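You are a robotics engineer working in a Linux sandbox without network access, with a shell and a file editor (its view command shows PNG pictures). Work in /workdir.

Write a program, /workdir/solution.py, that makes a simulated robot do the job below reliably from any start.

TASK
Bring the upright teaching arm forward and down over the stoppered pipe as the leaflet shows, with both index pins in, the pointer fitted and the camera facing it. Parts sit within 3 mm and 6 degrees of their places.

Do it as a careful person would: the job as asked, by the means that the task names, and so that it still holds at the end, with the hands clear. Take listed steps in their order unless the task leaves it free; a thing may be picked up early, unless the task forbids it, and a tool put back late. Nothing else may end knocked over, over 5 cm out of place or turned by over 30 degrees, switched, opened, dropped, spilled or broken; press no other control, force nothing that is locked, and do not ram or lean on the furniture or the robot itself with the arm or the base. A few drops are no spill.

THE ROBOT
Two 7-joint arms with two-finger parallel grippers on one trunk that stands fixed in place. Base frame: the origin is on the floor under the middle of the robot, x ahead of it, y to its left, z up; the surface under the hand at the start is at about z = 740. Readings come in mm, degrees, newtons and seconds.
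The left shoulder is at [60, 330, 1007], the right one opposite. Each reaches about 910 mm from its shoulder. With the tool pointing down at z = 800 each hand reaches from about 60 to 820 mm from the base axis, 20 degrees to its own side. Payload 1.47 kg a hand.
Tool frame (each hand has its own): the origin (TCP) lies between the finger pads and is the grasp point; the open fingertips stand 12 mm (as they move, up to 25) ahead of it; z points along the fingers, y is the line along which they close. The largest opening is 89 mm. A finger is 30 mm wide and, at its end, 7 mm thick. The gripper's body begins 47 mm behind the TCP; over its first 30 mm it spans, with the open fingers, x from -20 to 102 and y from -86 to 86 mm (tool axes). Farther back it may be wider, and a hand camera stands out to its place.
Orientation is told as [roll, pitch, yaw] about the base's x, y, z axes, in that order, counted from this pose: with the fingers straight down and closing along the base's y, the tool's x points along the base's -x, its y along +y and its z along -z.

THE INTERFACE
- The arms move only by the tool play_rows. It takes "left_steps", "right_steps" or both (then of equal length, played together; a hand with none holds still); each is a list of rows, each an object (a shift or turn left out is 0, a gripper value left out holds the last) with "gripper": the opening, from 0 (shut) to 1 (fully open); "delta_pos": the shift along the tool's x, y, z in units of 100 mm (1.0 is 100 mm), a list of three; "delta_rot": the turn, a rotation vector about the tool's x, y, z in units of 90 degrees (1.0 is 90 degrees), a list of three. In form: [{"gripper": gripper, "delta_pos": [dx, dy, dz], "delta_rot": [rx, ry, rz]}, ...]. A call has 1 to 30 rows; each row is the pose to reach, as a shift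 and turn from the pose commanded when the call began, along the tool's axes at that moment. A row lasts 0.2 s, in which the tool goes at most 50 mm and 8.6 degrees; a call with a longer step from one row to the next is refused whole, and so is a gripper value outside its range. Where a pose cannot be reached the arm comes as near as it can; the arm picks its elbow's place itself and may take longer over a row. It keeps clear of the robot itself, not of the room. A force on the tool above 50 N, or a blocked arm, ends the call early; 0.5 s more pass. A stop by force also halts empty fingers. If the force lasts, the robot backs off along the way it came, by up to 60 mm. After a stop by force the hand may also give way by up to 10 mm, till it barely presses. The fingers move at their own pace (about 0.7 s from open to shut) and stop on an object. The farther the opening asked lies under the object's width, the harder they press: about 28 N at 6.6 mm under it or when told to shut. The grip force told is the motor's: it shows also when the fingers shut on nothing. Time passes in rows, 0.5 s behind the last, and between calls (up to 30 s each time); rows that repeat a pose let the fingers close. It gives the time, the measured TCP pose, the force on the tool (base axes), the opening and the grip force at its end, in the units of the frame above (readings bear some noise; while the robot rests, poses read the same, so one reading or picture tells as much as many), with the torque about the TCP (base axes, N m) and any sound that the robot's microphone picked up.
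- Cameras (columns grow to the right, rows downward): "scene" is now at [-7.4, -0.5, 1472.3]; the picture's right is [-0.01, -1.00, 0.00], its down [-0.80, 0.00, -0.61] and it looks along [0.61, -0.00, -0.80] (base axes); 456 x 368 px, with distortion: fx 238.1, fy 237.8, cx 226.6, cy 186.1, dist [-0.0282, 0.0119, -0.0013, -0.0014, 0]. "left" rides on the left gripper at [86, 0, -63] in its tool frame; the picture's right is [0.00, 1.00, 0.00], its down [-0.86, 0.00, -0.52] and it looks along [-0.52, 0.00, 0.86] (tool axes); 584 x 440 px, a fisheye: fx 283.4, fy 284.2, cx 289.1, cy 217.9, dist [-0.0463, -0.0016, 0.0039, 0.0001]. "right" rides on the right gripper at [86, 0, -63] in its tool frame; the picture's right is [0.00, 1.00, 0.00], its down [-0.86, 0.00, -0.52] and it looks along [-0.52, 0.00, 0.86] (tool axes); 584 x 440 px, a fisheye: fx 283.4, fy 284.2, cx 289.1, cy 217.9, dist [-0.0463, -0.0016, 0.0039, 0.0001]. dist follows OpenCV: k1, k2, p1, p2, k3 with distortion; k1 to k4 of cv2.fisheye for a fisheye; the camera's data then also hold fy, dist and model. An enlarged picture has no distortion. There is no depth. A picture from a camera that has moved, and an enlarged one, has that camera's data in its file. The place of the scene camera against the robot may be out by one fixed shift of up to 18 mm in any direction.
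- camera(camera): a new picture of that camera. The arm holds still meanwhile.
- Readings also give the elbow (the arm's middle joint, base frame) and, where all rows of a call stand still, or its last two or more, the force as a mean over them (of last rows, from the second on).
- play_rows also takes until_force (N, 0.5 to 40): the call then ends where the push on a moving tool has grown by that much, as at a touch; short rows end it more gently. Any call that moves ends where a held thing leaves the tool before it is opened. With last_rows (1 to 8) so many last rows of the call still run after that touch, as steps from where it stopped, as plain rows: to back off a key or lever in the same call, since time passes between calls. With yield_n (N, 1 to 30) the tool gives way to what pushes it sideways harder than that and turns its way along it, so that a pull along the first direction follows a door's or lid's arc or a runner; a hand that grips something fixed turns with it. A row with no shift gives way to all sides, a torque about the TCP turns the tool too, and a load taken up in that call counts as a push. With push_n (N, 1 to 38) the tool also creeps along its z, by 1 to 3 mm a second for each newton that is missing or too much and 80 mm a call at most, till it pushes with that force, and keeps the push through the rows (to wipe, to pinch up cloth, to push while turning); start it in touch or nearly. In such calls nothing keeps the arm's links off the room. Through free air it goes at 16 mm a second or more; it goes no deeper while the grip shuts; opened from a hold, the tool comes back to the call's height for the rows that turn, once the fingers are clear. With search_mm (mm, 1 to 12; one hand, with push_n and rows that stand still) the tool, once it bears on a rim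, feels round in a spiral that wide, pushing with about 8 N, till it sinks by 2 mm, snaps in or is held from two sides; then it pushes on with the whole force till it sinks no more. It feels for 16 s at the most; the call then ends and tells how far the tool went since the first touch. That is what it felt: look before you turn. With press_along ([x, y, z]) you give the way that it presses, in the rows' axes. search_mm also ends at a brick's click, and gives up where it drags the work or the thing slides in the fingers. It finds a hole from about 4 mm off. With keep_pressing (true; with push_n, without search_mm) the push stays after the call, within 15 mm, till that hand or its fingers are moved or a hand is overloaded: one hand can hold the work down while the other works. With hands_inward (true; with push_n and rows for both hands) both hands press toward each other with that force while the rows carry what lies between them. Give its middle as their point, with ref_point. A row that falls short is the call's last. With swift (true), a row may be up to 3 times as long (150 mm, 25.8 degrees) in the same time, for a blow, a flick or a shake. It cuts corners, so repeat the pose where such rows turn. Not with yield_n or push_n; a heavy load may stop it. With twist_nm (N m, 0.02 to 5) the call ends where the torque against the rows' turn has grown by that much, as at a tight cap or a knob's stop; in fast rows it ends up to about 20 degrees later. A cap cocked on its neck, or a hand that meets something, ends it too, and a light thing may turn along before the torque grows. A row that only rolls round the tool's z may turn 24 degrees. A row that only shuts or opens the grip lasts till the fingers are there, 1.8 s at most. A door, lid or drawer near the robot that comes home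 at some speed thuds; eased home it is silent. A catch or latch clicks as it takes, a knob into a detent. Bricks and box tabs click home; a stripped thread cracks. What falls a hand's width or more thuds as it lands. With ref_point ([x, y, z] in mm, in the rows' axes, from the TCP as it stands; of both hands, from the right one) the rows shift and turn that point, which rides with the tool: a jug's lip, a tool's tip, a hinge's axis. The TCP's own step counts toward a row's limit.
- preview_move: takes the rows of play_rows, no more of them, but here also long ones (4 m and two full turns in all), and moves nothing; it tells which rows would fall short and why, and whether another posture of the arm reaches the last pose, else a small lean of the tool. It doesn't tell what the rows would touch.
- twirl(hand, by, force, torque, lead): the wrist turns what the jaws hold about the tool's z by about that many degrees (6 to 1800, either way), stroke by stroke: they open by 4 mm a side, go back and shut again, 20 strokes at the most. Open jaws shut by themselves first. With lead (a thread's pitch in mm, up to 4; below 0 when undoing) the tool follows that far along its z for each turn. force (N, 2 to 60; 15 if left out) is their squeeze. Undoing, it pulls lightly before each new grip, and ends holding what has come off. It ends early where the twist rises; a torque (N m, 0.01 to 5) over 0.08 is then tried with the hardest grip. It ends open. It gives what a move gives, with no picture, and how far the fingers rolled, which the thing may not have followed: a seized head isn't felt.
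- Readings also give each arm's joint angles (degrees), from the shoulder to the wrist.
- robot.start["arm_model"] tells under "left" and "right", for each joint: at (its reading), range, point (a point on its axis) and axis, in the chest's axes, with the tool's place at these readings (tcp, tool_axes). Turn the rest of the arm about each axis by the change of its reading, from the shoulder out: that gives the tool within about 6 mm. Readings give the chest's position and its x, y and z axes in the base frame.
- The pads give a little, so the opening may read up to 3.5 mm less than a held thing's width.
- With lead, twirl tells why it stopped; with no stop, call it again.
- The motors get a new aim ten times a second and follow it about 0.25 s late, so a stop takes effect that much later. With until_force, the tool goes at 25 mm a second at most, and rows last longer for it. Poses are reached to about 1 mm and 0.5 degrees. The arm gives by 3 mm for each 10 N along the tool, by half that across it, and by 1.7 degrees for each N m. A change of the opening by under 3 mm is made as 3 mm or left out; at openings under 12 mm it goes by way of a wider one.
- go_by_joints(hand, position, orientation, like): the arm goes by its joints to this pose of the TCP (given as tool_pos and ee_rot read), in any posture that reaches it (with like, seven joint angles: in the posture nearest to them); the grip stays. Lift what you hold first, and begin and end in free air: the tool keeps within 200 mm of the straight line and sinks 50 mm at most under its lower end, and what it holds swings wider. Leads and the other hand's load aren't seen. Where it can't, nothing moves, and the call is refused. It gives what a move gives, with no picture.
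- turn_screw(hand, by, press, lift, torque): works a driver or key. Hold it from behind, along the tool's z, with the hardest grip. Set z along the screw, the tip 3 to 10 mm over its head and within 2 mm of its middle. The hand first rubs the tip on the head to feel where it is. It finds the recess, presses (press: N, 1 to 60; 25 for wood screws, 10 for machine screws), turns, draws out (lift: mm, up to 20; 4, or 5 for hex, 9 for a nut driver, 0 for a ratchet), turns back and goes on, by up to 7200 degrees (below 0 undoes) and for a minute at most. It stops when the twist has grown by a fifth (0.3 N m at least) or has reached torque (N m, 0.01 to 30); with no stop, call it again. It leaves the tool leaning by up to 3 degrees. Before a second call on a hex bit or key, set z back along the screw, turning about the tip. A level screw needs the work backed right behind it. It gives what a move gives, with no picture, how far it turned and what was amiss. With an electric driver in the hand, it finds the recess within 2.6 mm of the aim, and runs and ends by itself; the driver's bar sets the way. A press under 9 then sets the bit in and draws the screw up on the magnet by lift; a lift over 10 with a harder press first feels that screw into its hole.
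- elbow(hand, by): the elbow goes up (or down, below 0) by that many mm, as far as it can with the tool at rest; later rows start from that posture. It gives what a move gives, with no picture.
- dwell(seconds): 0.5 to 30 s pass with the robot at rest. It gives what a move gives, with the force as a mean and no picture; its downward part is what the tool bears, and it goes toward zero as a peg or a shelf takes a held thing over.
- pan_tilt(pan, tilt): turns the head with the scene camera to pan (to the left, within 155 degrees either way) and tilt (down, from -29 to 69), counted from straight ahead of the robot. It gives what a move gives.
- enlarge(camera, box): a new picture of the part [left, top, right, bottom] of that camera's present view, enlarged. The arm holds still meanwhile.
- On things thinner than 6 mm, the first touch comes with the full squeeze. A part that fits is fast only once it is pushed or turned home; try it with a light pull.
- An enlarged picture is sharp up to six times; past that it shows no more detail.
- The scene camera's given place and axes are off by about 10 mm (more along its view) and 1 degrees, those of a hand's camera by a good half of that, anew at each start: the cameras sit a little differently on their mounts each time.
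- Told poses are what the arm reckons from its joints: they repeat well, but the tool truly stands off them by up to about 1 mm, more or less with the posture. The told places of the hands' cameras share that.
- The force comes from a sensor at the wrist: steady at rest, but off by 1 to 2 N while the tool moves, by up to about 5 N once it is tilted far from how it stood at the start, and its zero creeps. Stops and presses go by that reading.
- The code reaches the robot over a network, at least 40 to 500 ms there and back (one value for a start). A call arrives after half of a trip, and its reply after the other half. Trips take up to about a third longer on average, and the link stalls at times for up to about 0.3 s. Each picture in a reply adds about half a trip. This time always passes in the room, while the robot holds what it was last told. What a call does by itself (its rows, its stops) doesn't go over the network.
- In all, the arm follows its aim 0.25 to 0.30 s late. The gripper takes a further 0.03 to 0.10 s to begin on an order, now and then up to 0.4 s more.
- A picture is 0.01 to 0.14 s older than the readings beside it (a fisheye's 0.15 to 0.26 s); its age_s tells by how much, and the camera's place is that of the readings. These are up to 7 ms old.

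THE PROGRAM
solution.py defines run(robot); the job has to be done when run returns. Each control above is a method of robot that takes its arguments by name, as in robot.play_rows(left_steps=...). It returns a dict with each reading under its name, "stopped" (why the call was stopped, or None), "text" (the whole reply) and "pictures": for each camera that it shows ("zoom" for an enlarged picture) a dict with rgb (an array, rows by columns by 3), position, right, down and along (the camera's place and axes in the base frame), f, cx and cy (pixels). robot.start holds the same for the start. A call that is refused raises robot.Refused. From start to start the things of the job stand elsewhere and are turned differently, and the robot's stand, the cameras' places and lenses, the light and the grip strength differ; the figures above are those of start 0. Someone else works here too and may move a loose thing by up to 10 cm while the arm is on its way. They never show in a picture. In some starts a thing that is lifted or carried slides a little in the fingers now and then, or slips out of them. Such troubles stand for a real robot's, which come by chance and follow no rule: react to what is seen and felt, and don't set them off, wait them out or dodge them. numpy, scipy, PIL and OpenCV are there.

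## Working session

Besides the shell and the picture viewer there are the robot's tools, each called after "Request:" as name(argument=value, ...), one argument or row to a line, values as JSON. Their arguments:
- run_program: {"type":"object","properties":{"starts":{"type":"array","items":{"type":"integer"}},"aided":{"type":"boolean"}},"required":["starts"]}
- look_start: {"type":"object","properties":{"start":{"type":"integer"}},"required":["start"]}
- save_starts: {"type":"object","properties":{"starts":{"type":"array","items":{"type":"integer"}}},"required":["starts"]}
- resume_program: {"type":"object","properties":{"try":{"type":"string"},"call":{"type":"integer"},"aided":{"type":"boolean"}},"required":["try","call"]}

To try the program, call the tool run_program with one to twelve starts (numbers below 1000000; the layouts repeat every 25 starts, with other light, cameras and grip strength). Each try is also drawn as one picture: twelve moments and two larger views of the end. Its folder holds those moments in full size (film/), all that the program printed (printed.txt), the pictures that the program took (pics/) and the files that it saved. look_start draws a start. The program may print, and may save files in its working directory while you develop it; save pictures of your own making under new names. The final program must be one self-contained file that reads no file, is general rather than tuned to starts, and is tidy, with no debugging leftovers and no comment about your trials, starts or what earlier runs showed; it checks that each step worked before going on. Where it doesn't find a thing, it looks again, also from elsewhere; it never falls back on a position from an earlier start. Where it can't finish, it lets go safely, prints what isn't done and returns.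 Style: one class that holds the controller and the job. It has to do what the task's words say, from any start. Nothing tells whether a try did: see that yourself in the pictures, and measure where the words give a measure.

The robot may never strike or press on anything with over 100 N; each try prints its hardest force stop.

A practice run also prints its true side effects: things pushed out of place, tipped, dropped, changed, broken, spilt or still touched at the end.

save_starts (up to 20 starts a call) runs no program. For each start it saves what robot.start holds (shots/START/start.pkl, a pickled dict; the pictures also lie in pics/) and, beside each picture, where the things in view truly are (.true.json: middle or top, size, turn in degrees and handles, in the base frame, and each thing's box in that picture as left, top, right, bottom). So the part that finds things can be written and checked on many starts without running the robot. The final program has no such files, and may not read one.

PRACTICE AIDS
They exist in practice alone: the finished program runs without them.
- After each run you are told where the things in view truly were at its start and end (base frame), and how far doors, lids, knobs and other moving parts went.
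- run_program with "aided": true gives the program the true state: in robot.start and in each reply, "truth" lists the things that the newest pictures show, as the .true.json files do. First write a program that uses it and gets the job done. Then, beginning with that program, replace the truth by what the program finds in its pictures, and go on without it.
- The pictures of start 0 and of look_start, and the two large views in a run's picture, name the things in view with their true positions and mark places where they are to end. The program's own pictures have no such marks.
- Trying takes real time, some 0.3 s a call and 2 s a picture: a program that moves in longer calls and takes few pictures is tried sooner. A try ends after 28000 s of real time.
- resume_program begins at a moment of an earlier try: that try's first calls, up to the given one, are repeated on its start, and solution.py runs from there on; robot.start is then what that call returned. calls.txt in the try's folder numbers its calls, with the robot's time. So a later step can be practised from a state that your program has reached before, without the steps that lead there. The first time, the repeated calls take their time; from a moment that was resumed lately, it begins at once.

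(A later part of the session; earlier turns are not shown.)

```bash
cd /workdir && cat src/d_motion.py src/e_seeing.py
```

```text
class TeachingArmJob:
    """Drives both arms through the leaflet's steps. A step that goes wrong raises RuntimeError."""

    def __init__(self, robot):
        self.robot = robot
        self.troubles = (RuntimeError, robot.Refused)
        self.state = dict(robot.start)
        self.chest = pose(self.state['chest position'], np.transpose(self.state['chest axes']))
        self.aim = {hand: self.tool(hand) for hand in HANDS}  # the poses last commanded
        self.aim_known = dict.fromkeys(HANDS, False)
        self.mount = {camera: np.zeros(6) for camera in (*HANDS, 'scene')}
        self.lens = {hand: self.develop(hand, robot.start['pictures'][hand]) for hand in HANDS}
        self.eye = {hand: inv(self.tool(hand)) @ self.lens[hand]['told'] for hand in HANDS}
        self.kit, self.angles, self.lead = None, np.zeros(3), np.zeros(3)
        self.leaflet_place, self.leaflet, self.holder = None, [], []
        self.loose = []  # (score, kind, place) of the parts lying about
        self.fitted = []  # names of the parts in their seats
        self.hand = self.kind = self.held = None  # the hand at work, what it holds and how

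    # -------------------------------------------------------------------------------- moving

    def call(self, control, **arguments):
        reply = getattr(self.robot, control)(**arguments)
        self.state.update(reply)
        return reply

    def tool(self, hand):
        roll, pitch, yaw = self.state[hand + '_ee_rot']
        return pose(self.state[hand + '_tool_pos'],
                    turn(Z, yaw) @ turn(Y, pitch) @ turn(X, roll) @ DOWN)

    def joints(self, hand):
        return np.array(self.state[hand + '_joint angles'], float)

    def opening(self):
        return self.state[self.hand + '_opening']

    def drive(self, path, opening=None, **options):
        """Plays poses as rows of the working hand. Tells why it was stopped, or None."""
        hand = self.hand
        for first in range(0, len(path), 21):
            goals, rows = path[first:first + 21], []
            for goal in goals:
                change = inv(self.aim[hand]) @ goal
                spin = Rotation.from_matrix(change[:3, :3]).as_rotvec(degrees=True)
                rows.append(dict(delta_pos=(change[:3, 3] / 100).tolist(), delta_rot=(spin / 90).tolist()))
                if opening is not None:
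                    rows[-1]['gripper'] = min(opening / WIDEST, 1.0)
            stopped = self.call('play_rows', **{hand + '_steps': rows}, **options)['stopped']
            self.aim[hand], tool = goals[-1], self.tool(hand)
            distance, angle = apart(goals[-1], tool)
            if stopped or distance > 4 or angle > 2.5 or 'push_n' in options:
                nearest = min(goals, key=lambda goal: sum(apart(goal, tool)))
                self.aim[hand] = pose(tool[:3, 3], nearest[:3, :3]) if apart(nearest, tool)[1] < 1 else tool
                self.aim_known[hand] = False
                self.check_grip()
                return stopped or 'the arm fell short'
            self.check_grip()
        return None

    def slide(self, goal, step=15.0, **options):
        """Goes straight to a pose. Tells why it was stopped, or None."""
        return self.drive(sweep(self.aim[self.hand], goal, step) + [goal], **options)

    def shift(self, way, step=15.0, **options):
        return self.slide(pose(way) @ self.aim[self.hand], step, **options)

    def set_fingers(self, opening):
        self.call('play_rows', **{self.hand + '_steps': [dict(gripper=min(opening / WIDEST, 1.0))]})

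    def close_on(self, width):
        """Shuts the fingers gently, and tells whether they hold something this wide."""
        self.set_fingers(width + 5)
        self.set_fingers(0)
        return abs(self.opening() - width + 0.5) < 3.5

    def check_grip(self):
        if self.held is not None and self.opening() < 12:
            self.held = None
            raise RuntimeError(f'the {self.kind} slipped out of the fingers')

    def go_by_joints(self, goal, like):
        orientation = Rotation.from_matrix(goal[:3, :3] @ DOWN).as_euler('xyz', degrees=True)
        reply = self.call('go_by_joints', hand=self.hand, position=goal[:3, 3].tolist(),
                          orientation=orientation.tolist(), like=[float(a) for a in like])
        self.aim_known[self.hand] = not reply['stopped']
        self.aim[self.hand] = self.tool(self.hand) if reply['stopped'] else goal

    def park(self):
        """Takes the working hand aside, into an easy posture."""
        if self.kit is None:
            self.slide(PARKED[self.hand], 40, opening=WIDEST)
        else:
            self.travel(PARKED[self.hand], WIDEST)
        self.go_by_joints(PARKED[self.hand], EASY_JOINTS)

    def use(self, hand):
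        if self.hand not in (None, hand):
            self.park()
        self.hand = hand

    def travel(self, goal, opening, path=None):
        """Takes the working hand to a pose by a clear route."""
        hand = self.hand
        if path is None:
            widest = max(opening or 0, self.opening())
            plan = self.route(hand, self.joints(hand), self.aim[hand], [goal],
                              self.hull(widest, self.kind, self.held), self.obstacles(hand))
            if plan is None:
                raise RuntimeError(f'no clear route for the {hand} hand')
            path = plan[0]
        stopped = self.drive(path, opening)
        if stopped:
            raise RuntimeError(f'the {hand} hand did not arrive: {stopped}')
        if not self.aim_known[hand]:
            self.go_by_joints(goal, self.joints(hand))

    # ------------------------------------------------------------------------------ planning

    def chain(self, hand, joints):
        """The tool's pose, and a point on each joint's axis and that axis, for these joint angles."""
        model = self.state['arm_model'][hand]
        axes, origin, points, lines = self.chest[:3, :3], self.chest[:3, 3], [], []
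        for point, axis, angle in zip(model['point'], model['axis'], joints - model['at']):
            points.append(origin + axes @ point)
            lines.append(axes @ axis)
            axes = axes @ turn(unit(np.array(axis)), angle)
            origin = points[-1] - axes @ point
        tool = pose(origin + axes @ model['tcp'], axes @ np.transpose(model['tool_axes']))
        return tool, np.array(points), np.array(lines)

    def follow(self, hand, joints, path):
        """The joint angles at the end of a path and the middles of the links on the way.

        The arm is taken to move its joints as little as it can. None if one of them runs out.
        """
        low, high = np.transpose(self.state['arm_model'][hand]['range']) + [[6], [-6]]
        low, high = np.minimum(np.maximum(low, [-180, -180, -180, 22, -180, -180, -180]), joints - 1), np.maximum(high, joints + 1)
        links = []
        for goal in path:
            before = joints
            for _ in range(2):
                tool, points, lines = self.chain(hand, joints)
                slopes = np.hstack([np.cross(lines, tool[:3, 3] - points) / 300, lines]).T
                spin = goal[:3, :3] @ tool[:3, :3].T
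                miss = np.r_[(goal - tool)[:3, 3] / 300, (spin - spin.T)[[2, 0, 1], [1, 2, 0]] / 2]
                joints = joints + np.degrees(slopes.T @ np.linalg.solve(slopes @ slopes.T + 1e-4 * np.eye(6), miss))
            if (joints < low).any() or (joints > high).any() or abs(joints - before).max() > 20:
                return None
            links += [np.linspace(points[3], points[5], 8), apply(tool, [(0, 0, -195), (0, 0, -260)])]
        return joints, np.vstack(links)

    def scenery(self, angles=None):
        """Shapes of the kit with what is fitted to it, and of the leaflet."""
        angles = self.angles if angles is None else angles
        return kit_shapes(self.kit, angles) + self.leaflet + self.fitted_shapes(self.kit, angles)

    def fitted_shapes(self, kit, angles, but=()):
        return [(corners, None) for name in self.fitted if name not in but
                for corners, _ in moved(seat_of(name, kit, angles), PARTS[SEATS[name][0]]['shapes'])]

    def obstacles(self, hand, but=None, angles=None):
        """All that a hand has to keep clear of; the other arm is taken to be parked."""
        shapes = self.scenery(angles) + self.holder + moved(self.kit, FURNITURE) + HEAD_MAST
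        for _, kind, place in self.loose:
            if place is not but:
                shapes += moved(place, PARTS[kind]['shapes'])
        other = PARKED[HANDS[hand == 'left']]
        return solids(shapes + moved(other, [(box((-60, 150), (-90, 90), (-320, 20)), None)]))

    @staticmethod
    def hull(opening, kind=None, held=None):
        """Points on a hand and on what it holds."""
        points = [hand_points(int(opening), 22)]
        if held is not None:
            points += [apply(held, skin(box(*zip(corners.min(0), corners.max(0))), 16))
                       for corners, _ in PARTS[kind]['shapes']]
        return np.vstack(points)

    @staticmethod
    def leeway(poses, opening, bodies):
        """The room that a hand has at these poses; the pads, being known best, count 6 mm more."""
        points = hand_points(int(opening), 6)
        pads, rest = (clearance(np.array([apply(t, part) for t in poses]), bodies, 16)
                      for part in (points[points[:, 2] > 5], points[points[:, 2] <= 5]))
        return min(pads + 6, rest) if pads > 1 else 0

    def exits(self, start):
        """Ways from a pose out into free air, each a list of poses."""
        x, y, z = apply(inv(self.kit), start[:3, 3])
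        high, front, side = max(z, 150), min(x, -190), max(y, 220) if y > -60 else min(y, -400)
        ways = ([], [(x, y, high)], [(front, y, z)], [(x, y, high), (front, y, high)],
                [(x, y, high + 110)], [(x, y, high + 110), (front, y, high + 110)],
                [(x, side, high)], [(x, side, high), (front, side, high)])
        return [[pose(apply(self.kit, place), start[:3, :3]) for place in way]
                for way in dict.fromkeys(tuple(dict.fromkeys([(x, y, z)] + way)) for way in ways)]

    def route(self, hand, joints, start, goals, points, bodies):
        """A clear path to the first goal from which the arm can go on through the others.

        Gives that path and the joint angles at the last goal, or None.
        """
        wrists = np.array([apply(goal, (0, 0, -247)) for goal in (goals[0], goals[-1])])
        if norm(wrists - self.chain(hand, joints)[1][0], axis=1).max() > 790:
            return None
        ends = [(t[:3, 3], clearance(apply(t, points), bodies) - 2) for t in (start, goals[0])]

        def clear(corners, wanted, long_way=False):
            poses = [t for a, b in zip(corners, corners[1:]) for t in sweep(a, b, 16, long_way)]
            needs = [min(wanted, *(room if norm(t[:3, 3] - end) < 70 else wanted for end, room in ends))
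                     for t in poses]
            return all(clearance(np.array([apply(t, points) for t, n in zip(poses, needs) if n == need]),
                                 bodies, need) >= need for need in set(needs) if need > 0)

        def length(ways):
            places = np.array([t[:3, 3] for t in ways[0] + ways[1][::-1]])
            return norm(np.diff(places, axis=0), axis=1).sum() + 20 * len(places)

        onward = [t for a, b in zip(goals, goals[1:]) for t in sweep(a, b)]
        tries = {False: 5, True: 3}
        for wanted in (20, 9):
            outs, ins = ([way for way in self.exits(t) if clear(way, wanted)] for t in (start, goals[0]))
            for (out, back), long_way in product(sorted(product(outs, ins), key=length), tries):
                if not tries[long_way] or not clear([out[-1], back[-1]], wanted, long_way):
                    continue
                corners, path = out + back[::-1], []
                for a, b in zip(corners, corners[1:]):
                    path += sweep(a, b, 40, long_way and a is out[-1]) + [b, b]
                followed = self.follow(hand, joints, path + onward)
                if followed is None:
                    tries[long_way] -= 1
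                elif clearance(followed[1], bodies, 80) > 55 + wanted / 2:
                    return path, followed[0]
        return None

    # -------------------------------------------------------------------------------- seeing

    def develop(self, camera, shot):
        """A picture with its camera's corrected pose and the fingers that block its view."""
        told = pose(shot['position'], np.transpose([shot['right'], shot['down'], shot['along']]))
        fingers = [] if camera == 'scene' else solids(
            moved(self.tool(camera), hand_shapes(self.state[camera + '_opening'])))
        return dict(shot, camera=camera, told=told, eye=told @ nudge(self.mount[camera]), fingers=fingers,
                    soft=cv2.GaussianBlur(shot['rgb'].astype(np.float32), (0, 0), 0.6))

    def snap(self):
        return self.develop(self.hand, self.call('camera', camera=self.hand)['pictures'][self.hand])

    def zoom(self, *spots):
        """Enlarged pictures of those spots, each a point and a size, that are in the hand's view."""
        hand, pictures = self.hand, []
        lens, eye = self.lens[hand], self.tool(hand) @ self.eye[hand] @ nudge(self.mount[hand])
        for point, size in spots:
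            centre = project(lens, point, eye)
            if in_view(lens, centre)[0]:
                half = np.clip(size / 2 * lens['f'] / norm(point - eye[:3, 3]), 45, 130)
                frame = np.clip([centre[0] - half, centre[0] + half], 0, lens['rgb'].shape[1::-1])
                reply = self.call('enlarge', camera=hand, box=frame.astype(int).ravel().tolist())
                pictures.append(self.develop(hand, reply['pictures']['zoom']))
        return pictures

    def look_from(self, target, heading, slant, distance):
        """Points the hand's camera at a spot of the kit's frame. Tells whether it could."""
        hand = self.hand
        axes = turn(Z, heading) @ turn(Y, 31 - slant) @ DOWN
        eye = pose(axes=axes) @ self.eye[hand]
        goal = self.kit @ pose(target - eye[:3, 2] * distance - eye[:3, 3], axes)
        points, bodies = self.hull(WIDEST), self.obstacles(hand)
        plan = clearance(apply(goal, points), bodies) > 20 and self.route(
            hand, self.joints(hand), self.aim[hand], [goal], points, bodies)
        if plan:
            self.travel(goal, WIDEST, plan[0])
        return bool(plan)

    def spot_kit(self, picture):
        """The kit's pose as one picture shows it, or None.

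        The fit starts from the blue socket and the red turntable, and from where the kit is thought to be.
        """
        masks, best = colour_masks(picture), (0.4, None)
        guesses = [] if self.kit is None else [self.kit @ pose((0, y, 0)) for y in (0, -10, 10)]
        sockets, turntables = (
            [on_level(picture, centre, TABLE + height)[0, :2] for centre, area, _ in blobs(masks[colour])]
            for colour, height in (('blue', 23), ('red', 38)))
        for socket, rim in product(sockets, turntables):
            line = socket - rim - 28 * unit(rim - picture['eye'][:2, 3])
            yaw = np.degrees(np.arctan2(line[1], line[0]) - np.arctan2(SOCKET[1], SOCKET[0]))
            if abs(norm(line) - norm(SOCKET)) < 25 and abs(yaw) < 45:
                guesses.append(pose((*socket, TABLE), turn(Z, yaw)) @ pose((-SOCKET[0], -SOCKET[1], 0)))
        for guess in guesses:
            x, hits, marks = fit_outlines([picture], lambda x: kit_shapes(guess @ nudge(x), self.angles),
                                          (10, 10, 10, 0.7, 0.7, 4), (12, 8, 5, 3, 2))
            best = max(best, (hits.sum() / (marks.sum() + 50), guess @ nudge(x)), key=lambda b: b[0])
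        return best[1]

    def find_kit(self):
        """Finds the kit roughly, and then the leaflet behind it, with the head's camera."""
        for pan, tilt in ((0, 50), (15, 45), (-15, 45), (40, 50), (-40, 50), (0, 62)):
            self.call('pan_tilt', pan=pan, tilt=tilt)
            reply = self.call('enlarge', camera='scene', box=[130, 90, 330, 270])
            picture = self.develop('scene', reply['pictures']['zoom'])
            seen = self.spot_kit(picture)
            if seen is not None:
                self.kit = levelled(seen)
                return self.find_leaflet(picture, seen)
        raise RuntimeError('the teaching arm was not found')

    def find_leaflet(self, picture, kit):
        """Places the leaflet where its lower edge best parts the mat from what is not mat."""
        sheet = box((0,), np.linspace(-204, 204, 13), (0,))
        marks = np.vstack([sheet + (4, 0, 9), sheet + (14, 0, 26), sheet - (8, 0, 0),
                           box((5, 15, 25), (-232, -220, 220, 232), (0,))])
        signs = np.where(marks[:, 2] > 0, -1, 1)
        mat, best = colour_masks(picture)['mat'] * 2.0 - 1, (0, None)
        for yaw, x, y in product(range(-15, 16, 3), range(80, 260, 5), range(-330, 60, 12)):
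            place = pose((x, y, 0), turn(Z, yaw))
            pixels = project(picture, apply(kit @ place, marks))
            seen = in_view(picture, pixels)
            columns, rows = pixels[seen].round().astype(int).T
            best = max(best, (signs[seen] @ mat[rows, columns], place), key=lambda b: b[0])
        self.leaflet_place = best[1] if best[0] > 20 else pose((125, -160, 0))
        self.leaflet = moved(self.kit @ self.leaflet_place, LEAFLET)

    def calibrate(self):
        """Fits the kit's pose and both hand cameras' mounts to pictures from several sides."""
        ring, disc, pictures = (20, -190, 15), (-22, 0, 85), []
        views = {'right': [((0, -150, 40), 0, 45, 400), ((0, -60, 110), 0, 80, 330), (disc, 0, 75, 200),
                           (ring, -70, 31, 165), ((0, -170, 20), -180, 15, 270), (ring, -250, 31, 165),
                           ((0, -150, 40), -270, 45, 330)],
                 'left': [((0, -70, 60), 5, 45, 400), ((0, -60, 110), 15, 75, 330), (disc, 15, 50, 200),
                          (ring, 70, 31, 165), ((0, -170, 12), 170, 15, 260), (ring, 250, 31, 165),
                          ((0, -20, 50), 275, 40, 370)]}
        for hand in views:
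            self.use(hand)
            for view in views[hand]:
                if not self.look_from(*view):
                    continue
                if view[0] in (ring, disc):
                    pictures += self.zoom((apply(self.kit, view[0]), 150))
                    continue
                picture = self.snap()
                seen = self.spot_kit(picture)
                if seen is not None:
                    pictures.append(dict(picture, seen=picture['told'] @ inv(picture['eye']) @ seen))
                    self.reconcile(pictures)
            if sum(picture['camera'] == hand and 'seen' in picture for picture in pictures) < 2:
                raise RuntimeError(f'the {hand} hand did not get a good look at the teaching arm')
        if self.reconcile(pictures, (5, 3, 2, 1.5, 1)) < 0.5:
            raise RuntimeError('the pictures do not agree on where the teaching arm is')
        self.survey(*(dict(p, eye=p['told'] @ nudge(self.mount[p['camera']])) for p in pictures))

    def reconcile(self, pictures, reaches=()):
        """Finds the kit's pose and the mounts that explain where each picture shows the kit.

        With reaches it goes on to the pictures' edges, allowing for the arm's own small error in
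        each, and gives the share of the kit's outlines that lies on them.
        """
        guess, pictures = levelled(self.kit), [dict(p, slot=18 + 3 * k) for k, p in enumerate(pictures)]
        spread = np.r_[(20, 20, 1, 0, 0, 5) + (4, 4, 4, 0.5, 0.5, 0.5) * 2, np.full(3 * len(pictures), 0.4)]
        landmarks = np.vstack([box((-60, 60), (-220, 40), (PLATE,)), [(0, 0, 100)]])

        def eye_of(x, picture):
            mount = x[6:12] if picture['camera'] == 'left' else x[12:18]
            return pose(x[picture['slot']:][:3]) @ picture['told'] @ nudge(mount)

        def misses(scaled):
            x = scaled * spread
            return np.concatenate([scaled] + [
                (project(p, apply(guess @ nudge(x), landmarks), eye_of(x, p))
                 - project(p, apply(p['seen'], landmarks), p['told'])).ravel() for p in pictures if 'seen' in p])

        x = least_squares(misses, np.zeros(len(spread)), loss='soft_l1', f_scale=2, ftol=1e-4).x * spread
        x, hits, marks = fit_outlines(pictures, lambda x: kit_shapes(guess @ nudge(x), self.angles),
                                      spread, reaches, eye_of, x)
        self.kit, self.mount['left'], self.mount['right'] = guess @ nudge(x), x[6:12], x[12:18]
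        self.leaflet = moved(self.kit @ self.leaflet_place, LEAFLET)
        return hits.sum() / (marks.sum() + 1)

    def open_view(self, picture, height):
        """Which pixels show this height over the bench with nothing known in the way."""
        rows, columns = picture['rgb'].shape[:2]
        grid = np.dstack(np.meshgrid(np.arange(2, columns, 4), np.arange(2, rows, 4)))
        pixels = grid.reshape(-1, 2)
        points = on_level(picture, pixels, self.kit[2, 3] + height)
        free = in_view(picture, pixels) & within(apply(inv(self.kit), points), BENCH)
        for body in solids(self.scenery()) + picture['fingers']:
            free[free] = ~hidden(picture['eye'][:3, 3], points[free], body, 2, 0)
        free = free.reshape(grid.shape[:2]).astype(np.uint8)
        return cv2.resize(free, (columns, rows), interpolation=cv2.INTER_NEAREST) > 0

    def guesses(self, picture, kind, centre):
        """The odds and the poses in which a part might rest with its body at this pixel."""
        for pitch, roll, odds in PARTS[kind]['rests']:
            rest = resting(kind, pitch, roll)
            floor, height = self.kit[2, 3], middle_of(kind, rest)[2]
            if within(apply(inv(self.kit), on_level(picture, centre, floor + PLATE + height)[0]), ON_PLATE):
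                if (kind, pitch) == ('pointer', 0):
                    continue
                floor += PLATE
            x, y, _ = on_level(picture, centre, floor + height)[0]
            for yaw in range(0, 360, 360 if pitch % 180 == 0 and kind != 'camera' else 15):
                yield odds, pose((x, y, floor), turn(Z, yaw)) @ rest

    def detect(self, picture):
        """(score, kind, place) of the loose parts that a picture shows."""
        masks, found = colour_masks(picture), []
        low, high = self.open_view(picture, 15), self.open_view(picture, 85)
        origin = picture['eye'][:3, 3]
        width = max(3, round(4.5 * picture['f'] / (origin[2] - self.kit[2, 3])))
        brush = cv2.getStructuringElement(cv2.MORPH_ELLIPSE, (width | 1, width | 1))
        for mask, kinds, valid in ((masks['dark'] | masks['cyan'], ('pipe', 'camera'), low),
                                   (masks['lime'], ('stopper',), low), (masks['yellow'], ('pin',), low),
                                   (masks['red'], ('pointer',), high)):
            mask = cv2.morphologyEx((mask & valid).astype(np.uint8), cv2.MORPH_CLOSE, brush)
            for centre, area, patch in blobs(cv2.morphologyEx(mask, cv2.MORPH_OPEN, brush)):
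                size = norm(on_level(picture, centre, self.kit[2, 3] + 15) - origin) / picture['f']
                if 150 < area * size ** 2 < 3500:
                    found.append(max(((odds * likeness(picture, PARTS[kind]['shapes'], place, patch, valid), kind, place)
                                      for kind in kinds for odds, place in self.guesses(picture, kind, centre)),
                                     key=lambda guess: guess[0]))
        bodies = solids(self.scenery())
        return [(score, kind, place) for score, kind, place in found if score > 0.45
                and within(apply(inv(self.kit), place[:3, 3]), BENCH) and clearance(middle_of(kind, place), bodies) > 4]

    def survey(self, *pictures):
        """Brings the list of loose parts, and the pointer's holder, up to date with pictures."""
        self.loose = [old for old in self.loose if not self.refuted(pictures, *old[1:])]
        for picture in pictures:
            for score, kind, place in self.detect(picture):
                middle = middle_of(kind, place)
                score -= norm(middle - picture['eye'][:3, 3]) / 4000
                same = [old for old in self.loose if norm(middle_of(*old[1:]) - middle) < 20]
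                if all(score > old[0] for old in same) and not self.refuted(pictures, kind, place):
                    self.forget(middle)
                    self.loose.append((score, kind, place))
                    if kind == 'pointer' and place[2, 2] > 0.9:
                        self.find_holder(picture, place)

    def refuted(self, pictures, kind, place):
        """Whether some picture shows the bare mat where this part's body would be."""
        points = middle_of(kind, place) + box((-4, 0, 4), (-4, 0, 4), (0,))
        for picture in pictures:
            pixels = project(picture, points)
            if in_view(picture, pixels).all() and not any(
                    hidden(picture['eye'][:3, 3], points, body, 3).any()
                    for body in solids(self.scenery()) + picture['fingers']):
                columns, rows = pixels.round().astype(int).T
                if colour_masks(picture)['mat'][rows, columns].all():
                    return True
        return False

    def forget(self, middle):
        self.loose = [old for old in self.loose if norm(middle_of(*old[1:]) - middle) >= 20]

    def find_holder(self, picture, pointer):
        """Turns the holder about the pointer that stands in it till its top shows least of the mat."""
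        top, mat = box((-18, 0, 18), range(-15, 86, 10), (28,)), colour_masks(picture)['mat']

        def bare(place):
            pixels = project(picture, apply(place, top))
            seen = in_view(picture, pixels)
            columns, rows = pixels[seen].round().astype(int).T
            return mat[rows, columns].sum() + 0.5 * (~seen).sum()

        places = [pose((*pointer[:2, 3], self.kit[2, 3]), turn(Z, yaw)) for yaw in range(0, 360, 4)]
        self.holder = moved(min(places, key=bare), HOLDER)

    def refine(self, pictures, things=(), kit_spread=(0,) * 9, reaches=(5, 3, 1.5, 0.8), but=()):
        """Fits the kit and some things, each (kind, place, frame, spread in that frame), to pictures.

        Gives the kit's pose, its angles, the things' places and, for each of them and last for the
        kit, the share of its outline that lies on edges.
        """
        def unpack(x):
            return self.kit @ nudge(x), self.angles + x[6:9], [
                frame @ nudge(x[9 + 6 * k:]) @ inv(frame) @ place
                for k, (_, place, frame, _) in enumerate(things)]

        def build(x):
            kit, angles, places = unpack(x)
            shapes = [shape for thing, place in zip(things, places)
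                      for shape in moved(place, PARTS[thing[0]]['shapes'])]
            shapes += [(corners, colour if any(kit_spread) else None) for corners, colour in kit_shapes(kit, angles)]
            return shapes + self.fitted_shapes(kit, angles, but)

        x, hits, marks = fit_outlines(pictures, build, np.concatenate([kit_spread, *(t[3] for t in things)]), reaches)
        cuts = np.cumsum([len(PARTS[thing[0]]['shapes']) for thing in things], dtype=int)
        return *unpack(x), [h.sum() / (m.sum() + 5) for h, m in zip(np.split(hits, cuts), np.split(marks, cuts))]
```

```bash
cd /workdir && cat src/c_vision.py; cat build.sh dev/harness.py; ls dev runs
```

```text
# ---------------------------------------------------------------------------------- pictures

# How the logarithms of red, green and blue step up at the edge of a shape of each colour.
TINTS = {'dark': (0, -1, 0), 'yellow': (1, 0, -1), 'red': (1, -1, 0), 'warm': (1, -1, 0),
         'lime': (0, 1, -1), 'blue': (-1, 0, 1), 'cyan': (-1, 1, 0)}


def project(picture, points, eye=None):
    """Pixels of points in the base frame."""
    eye = picture['eye'] if eye is None else eye
    x, y, z = ((np.atleast_2d(points) - eye[:3, 3]) @ eye[:3, :3]).T
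    if picture.get('model') == 'fisheye':
        off = np.hypot(x, y) + 1e-9
        angle = np.minimum(np.arctan2(off, z), 1.5)
        scale = angle * np.polyval([*picture['dist'][::-1], 1], angle ** 2) / off
    else:
        scale = 1 / np.maximum(z, 1e-3)
    return np.c_[picture['f'] * x * scale + picture['cx'],
                 picture.get('fy', picture['f']) * y * scale + picture['cy']]


def on_level(picture, pixels, height):
    """Where the rays of these pixels meet a level; far away if they don't."""
    flat = (np.atleast_2d(pixels) - (picture['cx'], picture['cy'])) / (
        picture['f'], picture.get('fy', picture['f']))
    rays = np.c_[flat, np.ones(len(flat))]
    if picture.get('model') == 'fisheye':
        angle = off = norm(flat, axis=1) + 1e-9
        for _ in range(6):
            angle = off / np.polyval([*picture['dist'][::-1], 1], angle ** 2)
        rays = np.c_[flat * (np.sin(angle) / off)[:, None], np.cos(angle)]
    rays = rays @ picture['eye'][:3, :3].T
    origin = picture['eye'][:3, 3]
    return origin + rays * (abs(origin[2] - height) / np.maximum(-rays[:, 2:], 1e-3))


def in_view(picture, pixels):
    rows, columns = picture['rgb'].shape[:2]
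    inside = within(pixels, ((4, 4), (columns - 5, rows - 5)))
    if picture.get('model') == 'fisheye':
        inside &= norm(pixels - (picture['cx'], picture['cy']), axis=1) < 0.92 * picture['f']
    return inside


def colour_masks(picture):
    """Which pixels have the colours of the parts and of the bench's mat."""
    if 'masks' not in picture:
        soft = cv2.GaussianBlur(picture['soft'], (0, 0), 0.5 if 'model' in picture else 1.5)
        red, green, blue = np.log(soft + 10).transpose(2, 0, 1)
        warm, sunny = red - green, green - blue
        masks = dict(yellow=(sunny > 0.75) & (warm > 0.05), lime=(sunny > 0.6) & (warm < -0.08),
                     red=(warm > 0.6) & (sunny < 0.6), blue=(sunny < -0.17) & (warm < -0.12),
                     cyan=(warm < -0.3) & (abs(sunny + 0.03) < 0.14))
        plain = ~np.any(list(masks.values()), axis=0)
        masks['mat'] = plain & (sunny - warm > 0.17) & (warm < 0)
        level = np.median(green[masks['mat']]) if masks['mat'].mean() > 0.02 else 4.6
        masks['dark'] = plain & (level - green > 0.15) & (
            sunny - warm < 0.1 + 0.15 * (level - green))
        picture['masks'] = masks
    return picture['masks']


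def blobs(mask):
    """Centre, area and pixels of each larger patch of a mask."""
    count, labels, stats, centres = cv2.connectedComponentsWithStats(mask.astype(np.uint8))
    return [(centres[k], stats[k, 4], labels == k) for k in range(1, count) if stats[k, 4] >= 15]


def likeness(picture, shapes, place, patch, valid):
    """How well a part at this place covers a patch of colour: 1 at best."""
    pixels = [project(picture, corners) for corners, _ in moved(place, shapes)]
    rows, columns = patch.shape
    left, top = np.clip(np.vstack(pixels).min(0) - 6, 0, (columns - 1, rows - 1)).astype(int)
    right, bottom = np.clip(np.vstack(pixels).max(0) + 7, 1, (columns, rows)).astype(int)
    window = np.s_[top:bottom, left:right]
    label = np.zeros(patch[window].shape, np.uint8)
    facing = (picture['eye'][:3, 3] - place[:3, 3]) @ place[:3, 1] > 20
    for corners, (_, colour) in zip(pixels, shapes):
        if colour != 'cyan' or facing:
            hull = cv2.convexHull(np.clip((corners - (left, top)) * 8, -2e4, 2e4).astype(np.int32))
            cv2.fillConvexPoly(label, hull, {'plain': 1, 'cyan': 3}.get(colour, 2), shift=3)
    masks, seen = colour_masks(picture), valid[window]
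    body, steel, lenses = label >= 2, (label == 1) & seen, (label == 3) & seen
    shared = np.count_nonzero(body & patch[window])
    score = shared / (np.count_nonzero(body & seen) + 0.5 * np.count_nonzero(body & ~seen)
                      + np.count_nonzero(patch) - shared)
    slack = 0.02 * np.count_nonzero(body) + 1
    bare = np.count_nonzero(steel & masks['mat'][window])
    score *= 1 - 0.4 * (bare + 0.3 * slack) / (np.count_nonzero(steel) + slack)
    cyan = masks['cyan'][window] & patch[window]
    return score * (1 - 0.3 * np.count_nonzero(cyan ^ lenses) / (np.count_nonzero(cyan | lenses) + slack))


def outline(picture, eye, shapes, bodies):
    """Marks along the visible outlines of shapes, each as a blend of two of their corners."""
    origin, marks, offset = eye[:3, 3], [], 0
    for index, (corners, colour) in enumerate(shapes):
        rays = corners - origin
        ahead = unit(rays.mean(0))
        if colour and (rays @ ahead).min() > 5:
            right = unit(np.cross(eye[:3, 1], ahead))
            flat = np.c_[rays @ right, rays @ np.cross(ahead, right)] / (rays @ ahead)[:, None]
            first = cv2.convexHull((flat * 1000).astype(np.float32), returnPoints=False).ravel()
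            second = np.roll(first, -1)
            run = np.r_[0, np.cumsum(norm(flat[second] - flat[first], axis=1))] * picture['f']
            along = np.arange(3.5, run[-1], max(7, run[-1] / 200))
            side = np.searchsorted(run, along) - 1
            marks.append(np.c_[first[side] + offset, second[side] + offset, np.full(len(side), index),
                               (along - run[side]) / (run[side + 1] - run[side])])
        offset += len(corners)
    marks = np.vstack(marks + [np.zeros((0, 4))])
    (first, second, shape), blend = marks[:, :3].astype(int).T, marks[:, 3:]
    corners = np.vstack([corners for corners, _ in shapes])
    edge = corners[second] - corners[first]
    points = corners[first] + blend * edge
    pixels = project(picture, points, eye)
    tangent = project(picture, points + 1e-3 * edge, eye) - pixels
    keep = in_view(picture, pixels)
    for index, body in enumerate(bodies + picture['fingers']):
        test = keep & (shape != index)
        if body and test.any():
            keep[test] = ~hidden(origin, points[test], body)
    found = dict(first=first, second=second, blend=blend, shape=shape, pixel=pixels,
                 normal=tangent[:, ::-1] * (1, -1) / (norm(tangent, axis=1)[:, None] + 1e-12),
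                 size=norm(points - origin, axis=1) / picture['f'])
    return {key: values[keep] for key, values in found.items()}


def find_edges(picture, marks, shapes, reach):
    """For each mark, the pixel of the best edge within reach across it, and whether there is one."""
    limit = np.maximum(reach / marks['size'], 1.5)[:, None]
    half = int(limit.max() * 2 + 8)
    steps = np.arange(-half, half + 1) / 2
    normal, profile = marks['normal'], 0
    for aside in (-1.5, 0, 1.5):
        start = marks['pixel'] + aside * normal[:, ::-1] * (1, -1)
        at = (start[:, None] + steps[:, None] * normal[:, None]).astype(np.float32)
        profile = profile + cv2.remap(picture['soft'], at, None, cv2.INTER_LINEAR,
                                      borderMode=cv2.BORDER_REPLICATE) / 3
    rise, steps = np.log((profile[:, :-6] + 12) / (profile[:, 6:] + 12)), steps[3:-3]
    tints = np.array([TINTS.get(shapes[index][1], (0, 0, 0)) for index in marks['shape']])
    contrast = np.where(tints.any(1)[:, None], np.einsum('nsc,nc->ns', rise, tints), abs(rise).max(2))
    peaks = (contrast >= np.roll(contrast, 1, 1)) & (contrast >= np.roll(contrast, -1, 1))
    merit = np.where(peaks & (abs(steps) <= limit), contrast * np.exp(-0.7 * (steps / limit) ** 2), -1)
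    best = np.arange(len(merit)), merit.argmax(1)
    change = (profile[:, :-6] - profile[:, 6:])[best]
    slope = np.maximum(np.einsum('nsc,nc->ns', profile[:, 2:-4] - profile[:, 4:-2], change), 0)
    shift = steps[best[1]]
    for _ in range(3):
        weight = (slope ** 2 + 1e-6) * np.exp(-(steps - shift[:, None]) ** 2 / 8)
        shift = weight @ steps / weight.sum(1)
    return marks['pixel'] + shift[:, None] * normal, (merit[best] > 0) & (contrast[best] > 0.13)


def fit_outlines(pictures, build, spread, reaches, eye_of=lambda x, picture: picture['eye'], x=None):
    """Finds the x, expected within spread of zero, for which build(x) lies on the pictures' edges.

    Gives x and, for each shape, how many of its marks lie on an edge and how many it has.
    """
    spread = np.array(spread, float)
    free = np.flatnonzero(spread)
    x = np.zeros(len(spread)) if x is None else x.copy()
    hits = shape = np.zeros(0, int)
    shapes = build(x)
    for reach in reaches:
        shapes = build(x)
        bodies = [solid(corners) for corners, _ in shapes]
        views = [(picture, outline(picture, eye_of(x, picture), shapes, bodies)) for picture in pictures]
        views = [(picture, marks) for picture, marks in views if len(marks['size'])]
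        if not views:
            return x, np.zeros(len(shapes)), np.zeros(len(shapes))
        for picture, marks in views:
            marks['edge'], marks['found'] = find_edges(picture, marks, shapes, reach)

        def misses(x):
            corners, out = np.vstack([corners for corners, _ in build(x)]), []
            for picture, m in views:
                points = corners[m['first']] * (1 - m['blend']) + corners[m['second']] * m['blend']
                off = project(picture, points, eye_of(x, picture)) - m['edge']
                out.append((off * m['normal']).sum(1) * m['size'])
            return np.concatenate(out)

        found, size, shape = (np.concatenate([marks[key] for _, marks in views])
                              for key in ('found', 'size', 'shape'))
        miss, step = misses(x), np.zeros(len(free))
        slopes = np.array([(misses(x + probe) - miss) / 0.01 for probe in np.eye(len(x))[free] * 0.01]).T
        for _ in range(12):
            outlying = (miss + slopes @ step) / np.maximum(max(reach / 4, 0.3), size / 2)
            weight = found / (1 + outlying ** 2) ** 2 / np.maximum(size, 0.15) ** 2 / 5
            step = -np.linalg.solve(slopes.T @ (weight[:, None] * slopes) + np.diag(spread[free] ** -2),
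                                    slopes.T @ (weight * miss) + x[free] / spread[free] ** 2)
        x[free] += step
        hits = found & (abs(miss + slopes @ step) < np.maximum(0.5, 0.8 * size))
    return x, np.bincount(shape, hits, len(shapes)), np.bincount(shape, minlength=len(shapes))


#!/bin/bash
cd /workdir; cat src/[a-f]_*.py > solution.py
if [ "$1" = dev ]; then cat dev/harness.py >> solution.py; fi
if [ -n "$2" ]; then echo "$2" >> solution.py; fi
cat src/[a-f]_*.py > dev/cur.py; python3 -m py_compile solution.py && rm -rf __pycache__


# ======================= dev harness (not part of the final program) =======================
import pickle, time, traceback, sys
np.set_printoptions(precision=1, suppress=True, linewidth=200)
LOG = open('log.txt', 'w')
def log(*a): print(*a, file=LOG, flush=True)
_print = print
def print(*a, **k):
    _print(*a, **k)
    if 'file' not in k: _print('>>>', *a, file=LOG, flush=True)
def six(t): return np.r_[t[:3, 3], Rotation.from_matrix(t[:3, :3]).as_rotvec(degrees=True)]
def rpy(t): return Rotation.from_matrix(t[:3, :3] @ DOWN).as_euler('xyz', degrees=True)
def slim(p): return {k: v for k, v in p.items() if k not in ('soft', 'masks')}
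import warnings; warnings.filterwarnings('ignore', message='Gimbal')
class Dev(TeachingArmJob):
    n = 0; pics = []; fits = []; truth = {}; states = {}
    def call(self, control, **a):
        t0 = time.time(); r = super().call(control, **a); self.n += 1
        if r.get('truth'): self.truth = r['truth']
        h = self.hand
        if control in ('play_rows', 'go_by_joints') and h:
            rows = a.get(h + '_steps', [])
            extra = [l for l in r['text'].split('\n') if l and not l.startswith(('t:', 'left_', 'right_', 'chest', 'head', 'stop', 'truth')) and 'joints allow' not in l]
            log('  #%d t%.0f' % (self.n, r['t']), control[:2], h[0], len(rows), {k: v for k, v in a.items() if k in ('until_force', 'push_n')} or '',
                self.tool(h)[:3, 3], rpy(self.tool(h)).round(), 'F', np.array(r[h + '_force']), 'op', r[h + '_opening'],
                'J', self.joints(h).round().astype(int).tolist(), (r['stopped'] or '')[:150], ' '.join(extra)[:200])
        return r
    def develop(self, camera, shot):
        p = super().develop(camera, shot); p['n'] = self.n; p['truth'] = self.truth
        if camera != 'scene': p['tool'] = self.tool(camera); p['opening'] = self.state[camera + '_opening']
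        self.pics.append(p); return p
    def tr(self, word):
        return [(t['centre'], t.get('yaw'), t.get('tilt')) for t in self.truth if word in t['name']]
    def tang(self): return [t['now'] for w in JOINTS for t in self.truth if t['name'].endswith(w) and 'now' in t]
    def refine(self, pictures, things=(), kit_spread=(0,) * 9, reaches=(5, 3, 1.5, 0.8), but=()):
        out = super().refine(pictures, things, kit_spread, reaches, but)
        who = sys._getframe(1).f_code.co_name
        self.fits.append(dict(who=who, pics=[p['n'] for p in pictures], things=things, kit_spread=kit_spread, reaches=reaches, but=but, out=out, kit=self.kit, angles=self.angles, fitted=list(self.fitted)))
        log('  fit%d' % (len(self.fits) - 1), who, [p['n'] for p in pictures], *([t[0], six(inv(t[2]) @ p @ inv(t[1]) @ t[2])] for t, p in zip(things, out[2])),
            *(('kit', six(inv(self.kit) @ out[0])[:3], out[1]) if any(kit_spread) else ()), 'share', np.array(out[3]) * 100,
            *(('TRUE', self.tang()) if who == 'measure' else ()))
        return out
    def calibrate(self):
        log('rough kit', six(self.kit), 'leaflet', six(self.leaflet_place))
        super().calibrate()
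        with np.printoptions(precision=2): log('kit', six(self.kit), 'mounts', self.mount['left'], self.mount['right'])
        for s, k, p in self.loose: log('  loose %.2f' % s, k, middle_of(k, p), p[:3, 2])
    def examine(self, kind, place):
        r = super().examine(kind, place)
        log('  examine', kind, None if r is None else (apply(r, (0, 0, max(c[:, 2].max() for c, _ in PARTS[kind]['shapes']) / 2)), r[:3, 2], r[:3, 1]), 'TRUE', self.tr(kind if kind != 'pipe' else 'practice'))
        return r
    def inspect(self, name, e):
        r = super().inspect(name, e); log('  inspect', name, None if r is None else six(r), 'TRUE', self.tr(SEATS[name][0] if name != 'pipe' else 'practice'), self.tang()); return r
    def plan_pick(self, name, place):
        t0 = time.time(); r = super().plan_pick(name, place); log('  pick', name, r[0], r[1], '%.1fs' % (time.time() - t0)); return r
    def persist(self, step, *a):
        log('STEP', step.__name__, *a, 'call', self.n)
        self.states[self.n] = pickle.loads(pickle.dumps({k: v for k, v in self.__dict__.items() if k not in ('robot', 'troubles', 'state', 'lens', 'steps')}))
        self.states[self.n]['state'] = {k: v for k, v in self.state.items() if k not in ('pictures', 'text')}
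        return super().persist(step, *a)
RESUME = None
def make(robot):
    if not RESUME: return Dev(robot)
    import glob
    d = pickle.load(open(glob.glob('/workdir/runs/%s*/dev.pkl' % RESUME[0])[0], 'rb')); st = d['states'][RESUME[1]]
    job = Dev.__new__(Dev); job.__dict__.update(st); job.robot = robot; job.troubles = (RuntimeError, robot.Refused)
    job.state.update(robot.start); job.lens = d.get('lens') or {h: next(p for n, p in d['pics'].items() if p['camera'] == h and p.get('model') == 'fisheye') for h in HANDS}
    job.n = RESUME[1]; k = sorted(d['states']).index(RESUME[1]) + d.get('first', 0) if len(RESUME) < 3 else RESUME[2]
    job.first = k; steps = job.steps()[k:]; job.steps = lambda: steps
    return job
def run(robot):
    job = make(robot); t0 = time.time()
    try:
        job.work()
    except Exception:
        log(traceback.format_exc()); _print(traceback.format_exc()[-900:])
    finally:
        _print('real %.0fs, robot %.0fs, %d calls' % (time.time() - t0, job.state['t'], job.n))
        pickle.dump(dict(pics={p['n']: slim(p) for p in job.pics}, fits=job.fits, states=job.states, mount=job.mount, kit=job.kit, first=getattr(job, 'first', 0), lens={h: slim(p) for h, p in job.lens.items()}), open('dev.pkl', 'wb'))
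dev:
ba.py
base.py
bundle.py
collect.py
cur.py
e1.py
e2.py
e3.py
e4.py
e5.py
e6.py
e7.py
e8.py
eng.py
geo.py
harness.py
he0.pkl
he0b.pkl
k1.py
kin.py
lg.sh
lm.py
o1.py
o2.py
o3.py
o4.py
o5.py
o6.py
show.py
t_cal.py
t_det.py
t_dim.py
t_kit.py

runs:
001_start0
003_start0
004_start0
005_start0
006_start0
007_start0
008_start0
009_start0
010_start0
011_start1
012_start1
013_start1
014_start1
015_start1
016_start1
```

View /workdir/start0/pics/000_scene.png

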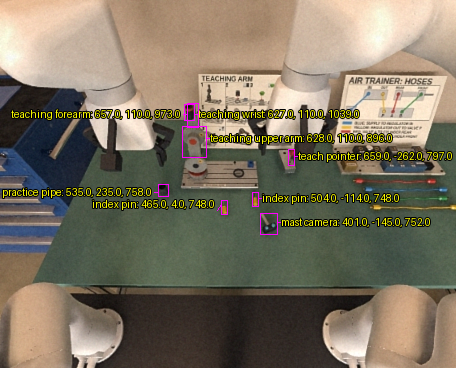

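```bash
cd /workdir && ls runs/016_start1 runs/016_start1/* | head -60; cat dev/lg.sh dev/show.py; cat runs/016_start1/log.txt | cut -c1-260 | head -70
```

```text
runs/016_start1/calls.txt
runs/016_start1/dev.pkl
runs/016_start1/film.png
runs/016_start1/log.txt
runs/016_start1/printed.txt
runs/016_start1/solution.py

runs/016_start1:
calls.txt
dev.pkl
film
film.png
log.txt
pics
printed.txt
solution.py

runs/016_start1/film:
00_367s.png
01_367s.png
02_388s.png
03_388s.png
04_388s.png
05_388s.png
06_409s.png
07_409s.png
08_409s.png
09_409s.png
10_409s.png
11_409s.png

runs/016_start1/pics:
188_zoom.json
188_zoom.png
190_zoom.json
190_zoom.png
197_zoom.json
197_zoom.png
199_zoom.json
199_zoom.png
204_left.json
204_left.png
207_left.json
207_left.png
209_left.json
209_left.png
211_left.json
211_left.png
213_left.json
213_left.png
215_left.json
215_left.png
#!/bin/bash
# lg.sh RUN FROM TO : log between STEP patterns, compact
f=$(ls /workdir/runs/$1*/log.txt | head -1)
awk -v a="$2" -v b="$3" 'index($0,a){on=1} b!="" && on && index($0,b){exit} on' $f | sed -E 's/ +/ /g; s/\[ /[/g; s/ J \[[^]]*\]//; s/array//g; s/stopped in row ([0-9]+) \([a-z ]+\): the force on the tool changed.*/TOUCH\1/; s/.until_force.: /uf/' | cut -c1-${4:-190}
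# usage: show.py run fitindex... (fN) or picture numbers (pN); writes m.png
import sys,pickle,glob
exec(open('/workdir/dev/cur.py').read())
np.set_printoptions(precision=2,suppress=True,linewidth=200)
def load(run):
    d=pickle.load(open(glob.glob(f'/workdir/runs/{run}*/dev.pkl')[0],'rb'))
    for p in d['pics'].values():p['soft']=cv2.GaussianBlur(p['rgb'].astype(np.float32),(0,0),.6)
    return d
def tile(f,ims,cols):
    h=max(i.shape[0] for i in ims);w=max(i.shape[1] for i in ims);M=np.zeros((-(-len(ims)//cols)*h,min(cols,len(ims))*w,3),np.uint8)
    for k,i in enumerate(ims):M[k//cols*h:k//cols*h+i.shape[0],k%cols*w:k%cols*w+i.shape[1]]=i
    cv2.imwrite(f,M[...,::-1])
def overlay(p,shapes,label='',sc=1):
    im=cv2.resize(p['rgb'],None,fx=sc,fy=sc,interpolation=cv2.INTER_AREA if sc<1 else cv2.INTER_CUBIC)
    if shapes:
        m=outline(p,p['eye'],shapes,[solid(c) for c,_ in shapes])
        if len(m['size']):
            e,f=find_edges(p,m,shapes,.8);ok=f&(norm(e-m['pixel'],axis=1)*m['size']<np.maximum(.5,.8*m['size']))
            for u,g in zip(m['pixel'],ok):cv2.circle(im,tuple(((u+.5)*sc-.5).round().astype(int).tolist()),1,(0,255,0) if g else(255,0,255),-1)
    im=np.ascontiguousarray(im if p['camera']=='scene' else im[::-1,::-1]);cv2.putText(im,label,(3,13),0,.5,(255,255,0));return im
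def job_for(d,kit=None,angles=None,fitted=()):
    j=TeachingArmJob.__new__(TeachingArmJob);j.kit=d['kit'] if kit is None else kit;j.angles=np.zeros(3) if angles is None else angles;j.fitted=list(fitted);j.leaflet=[];j.holder=[];j.loose=[]
    for s in d['states'].values():j.leaflet=s['leaflet'] or j.leaflet
    return j
def fit_shapes(d,F,out=None):
    kit,angles,places,_=out or F['out'];j=job_for(d,fitted=F['fitted'])
    return [s for t,pl in zip(F['things'],places) for s in moved(pl,PARTS[t[0]]['shapes'])]+[(c,col if any(F['kit_spread']) else None) for c,col in kit_shapes(kit,angles)]+j.fitted_shapes(kit,angles,F['but'])
if __name__=='__main__':
    ims=[];sc=.75;cols=4
    for a in sys.argv[1:]:
        if a[0]=='s':sc=float(a[1:])
        elif a[0]=='c':cols=int(a[1:])
        elif a[0]=='f':
            F=d['fits'][int(a[1:])]
            ims+=[overlay(d['pics'][n],fit_shapes(d,F),f'{run} {a} {F["who"]} p{n}',sc) for n in F['pics']]
        elif a[0]=='k':ims.append(overlay(d['pics'][int(a[1:])],kit_shapes(d['kit'],np.zeros(3))+[(c,'plain') for c,_ in job_for(d).leaflet],a,sc))
        elif a[0]=='p':ims.append(overlay(d['pics'][int(a[1:])],[],f'{run} {a}',sc))
        else:run=a;d=load(a)
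    tile('/workdir/m.png',ims,cols)
STEP install elbow pin call 159
  pick elbow pin left (array([-0.5,  0.9, -0. ]), -15, 6, np.int64(40)) 0.7s
  #160 t370 pl l 7  [426.3  47.4 833.5] [ -0. -15.  30.] F [ 0.3 -0.5  0.5] op 39.6 J [150, -34, -102, 129, -61, 58, -65]  
  fit0 examine [161] ['pin', array([ 0.9,  0.4,  0. ,  0. , -0. , -5.8])] share [81.8  0. ]
  examine pin (array([474. ,  78.9, 748.9]), array([-0.8, -0.6, -0. ]), array([-0., -0.,  1.])) TRUE [([474.0, 78.0, 748.0], -52.0, 90), ([600.0, 141.0, 845.0], -90.0, 91)]
  #162 t372 pl l 3  [436.4  48.3 814. ] [  0. -15.  39.] F [ 0.2 -0.4  0.6] op 39.6 J [156, -36, -108, 126, -61, 59, -56]  
  #163 t375 pl l 13 {'until_force': 6} [446.   56.2 770.7] [  0. -15.  39.] F [ 0.2 -0.5  0.7] op 39.6 J [160, -40, -116, 125, -68, 56, -53]  
  #164 t376 pl l 1  [446.   56.2 770.7] [ -0. -15.  39.] F [ 0.2 -0.8  0.4] op 22.4 J [160, -40, -116, 125, -68, 56, -53]  
  #165 t377 pl l 1  [446.   56.3 770.7] [  0. -15.  39.] F [ 0.1 -0.7  0.7] op 18.7 J [160, -40, -116, 125, -68, 56, -53]  
  #166 t379 pl l 8  [445.8  56.4 825.2] [  0. -15.  39.] F [-0.1 -0.4  0.1] op 18.7 J [154, -34, -108, 125, -59, 59, -59]  
  #167 t382 pl l 9  [546.8  75.  912.4] [-40. -11.  10.] F [-0.1  0.  -1.2] op 18.7 J [119, -64, -94, 128, -65, 30, -116]  
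  fit1 sight [168] ['pin', array([-0.2, -0.8, -0.1,  1.2, -1. ,  0.5])] kit [ 0.9 -0.1  0.6] [40.4 70.9 69.3] share [75.5 76.8]
  fit2 sight [168] ['pin', array([-0.1, -0.7, -0.1,  1.1, -0.2,  0.2])] kit [ 0.9 -0.1  0.6] [40.4 70.9 69.3] share [69.4 76.7]
  #169 t383 pl l 3  [557.4  74.6 913.4] [-39. -11.  10.] F [-0.3 -0.5 -1.2] op 18.7 J [121, -64, -94, 125, -64, 32, -116]  
  fit3 sight [170] ['pin', array([ 0.1, -0.2, -0.2, -0.6, -0.8,  0.9])] kit [ 0.1 -0.4  0.2] [40.3 70.3 69.2] share [83.  22.3]
  fit4 sight [170] ['pin', array([ 0. , -0.2, -0. ,  0.2, -0.1,  0.2])] kit [ 0.1 -0.5  0.2] [40.3 70.3 69.3] share [78.8 22.2]
  #171 t384 pl l 2  [559.4  74.5 913.3] [-39. -11.  10.] F [ 0.  -0.3 -1.1] op 18.7 J [121, -64, -94, 125, -64, 32, -116]  
  #172 t386 pl l 4  [566.   75.  912.9] [-39. -11.  10.] F [ 0.  -0.3 -1.4] op 18.7 J [122, -64, -95, 124, -64, 32, -117]  
  #173 t388 pl l 16 {'until_force': 4} [580.6  75.1 912.9] [-39. -11.  10.] F [ 0.4  0.1 -0.8] op 0.0 J [124, -65, -95, 121, -63, 33, -119] stopped in row 11 (left hand): the held thing left the tool; the commanded pose is now the measured one 
>>> Trying again: the pin slipped out of the fingers.
  #175 t391 pl l 10  [ 355.9  213.8 1036.4] [ 0. 11.  5.] F [-0.5  0.2  0.3] op 88.9 J [97, -52, -54, 124, -30, 98, -118]  
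  #176 t392 go l 0  [ 356.6  213.9 1037.1] [ 0. 11.  5.] F [-0.5  0.   0.1] op 88.9 J [96, -51, -53, 124, -29, 97, -119]  
  #178 t395 pl l 9  [ 616.6  215.1 1036.9] [-0. 11.  5.] F [-0.6  0.1  0.2] op 88.9 J [154, -50, -104, 60, -42, 108, -141]  
  #180 t398 pl l 11  [ 355.8  444.  1036.8] [ 0. 11.  5.] F [-0.2  0.2  0.1] op 88.9 J [68, -58, -54, 122, -39, 108, -150]  
  #182 t400 pl l 9  [ 616.1  444.4 1036.6] [ 0. 11.  5.] F [-0.4  0.   0.3] op 88.9 J [132, -52, -100, 59, -49, 112, -162]  
  #184 t403 pl l 11  [ 399.4  159.1 1036.4] [ 0. 11. 70.] F [-0.1  0.1 -0.1] op 88.9 J [86, -37, -52, 126, -18, 76, -66]  
>>> Trying again: the pin lies out of reach.
>>> Trying again: the pin lies out of reach.
>>> Trying again: the pin lies out of reach.
>>> Trying again: the pin lies out of reach.
>>> Giving up: the pin lies out of reach. Not done: elbow pin, pointer, camera.
  #186 t408 pl l 11  [ 320.   350.3 1079.9] [ 0. -0.  0.] F [ 0.1 -0.6  0.2] op 88.9 J [80, -72, -37, 129, -39, 113, -131]  
  #187 t409 go l 0  [ 320.1  350.3 1079.9] [0. 0. 0.] F [-0.3 -0.4  0. ] op 88.9 J [78, -71, -37, 130, -38, 112, -132]  
```

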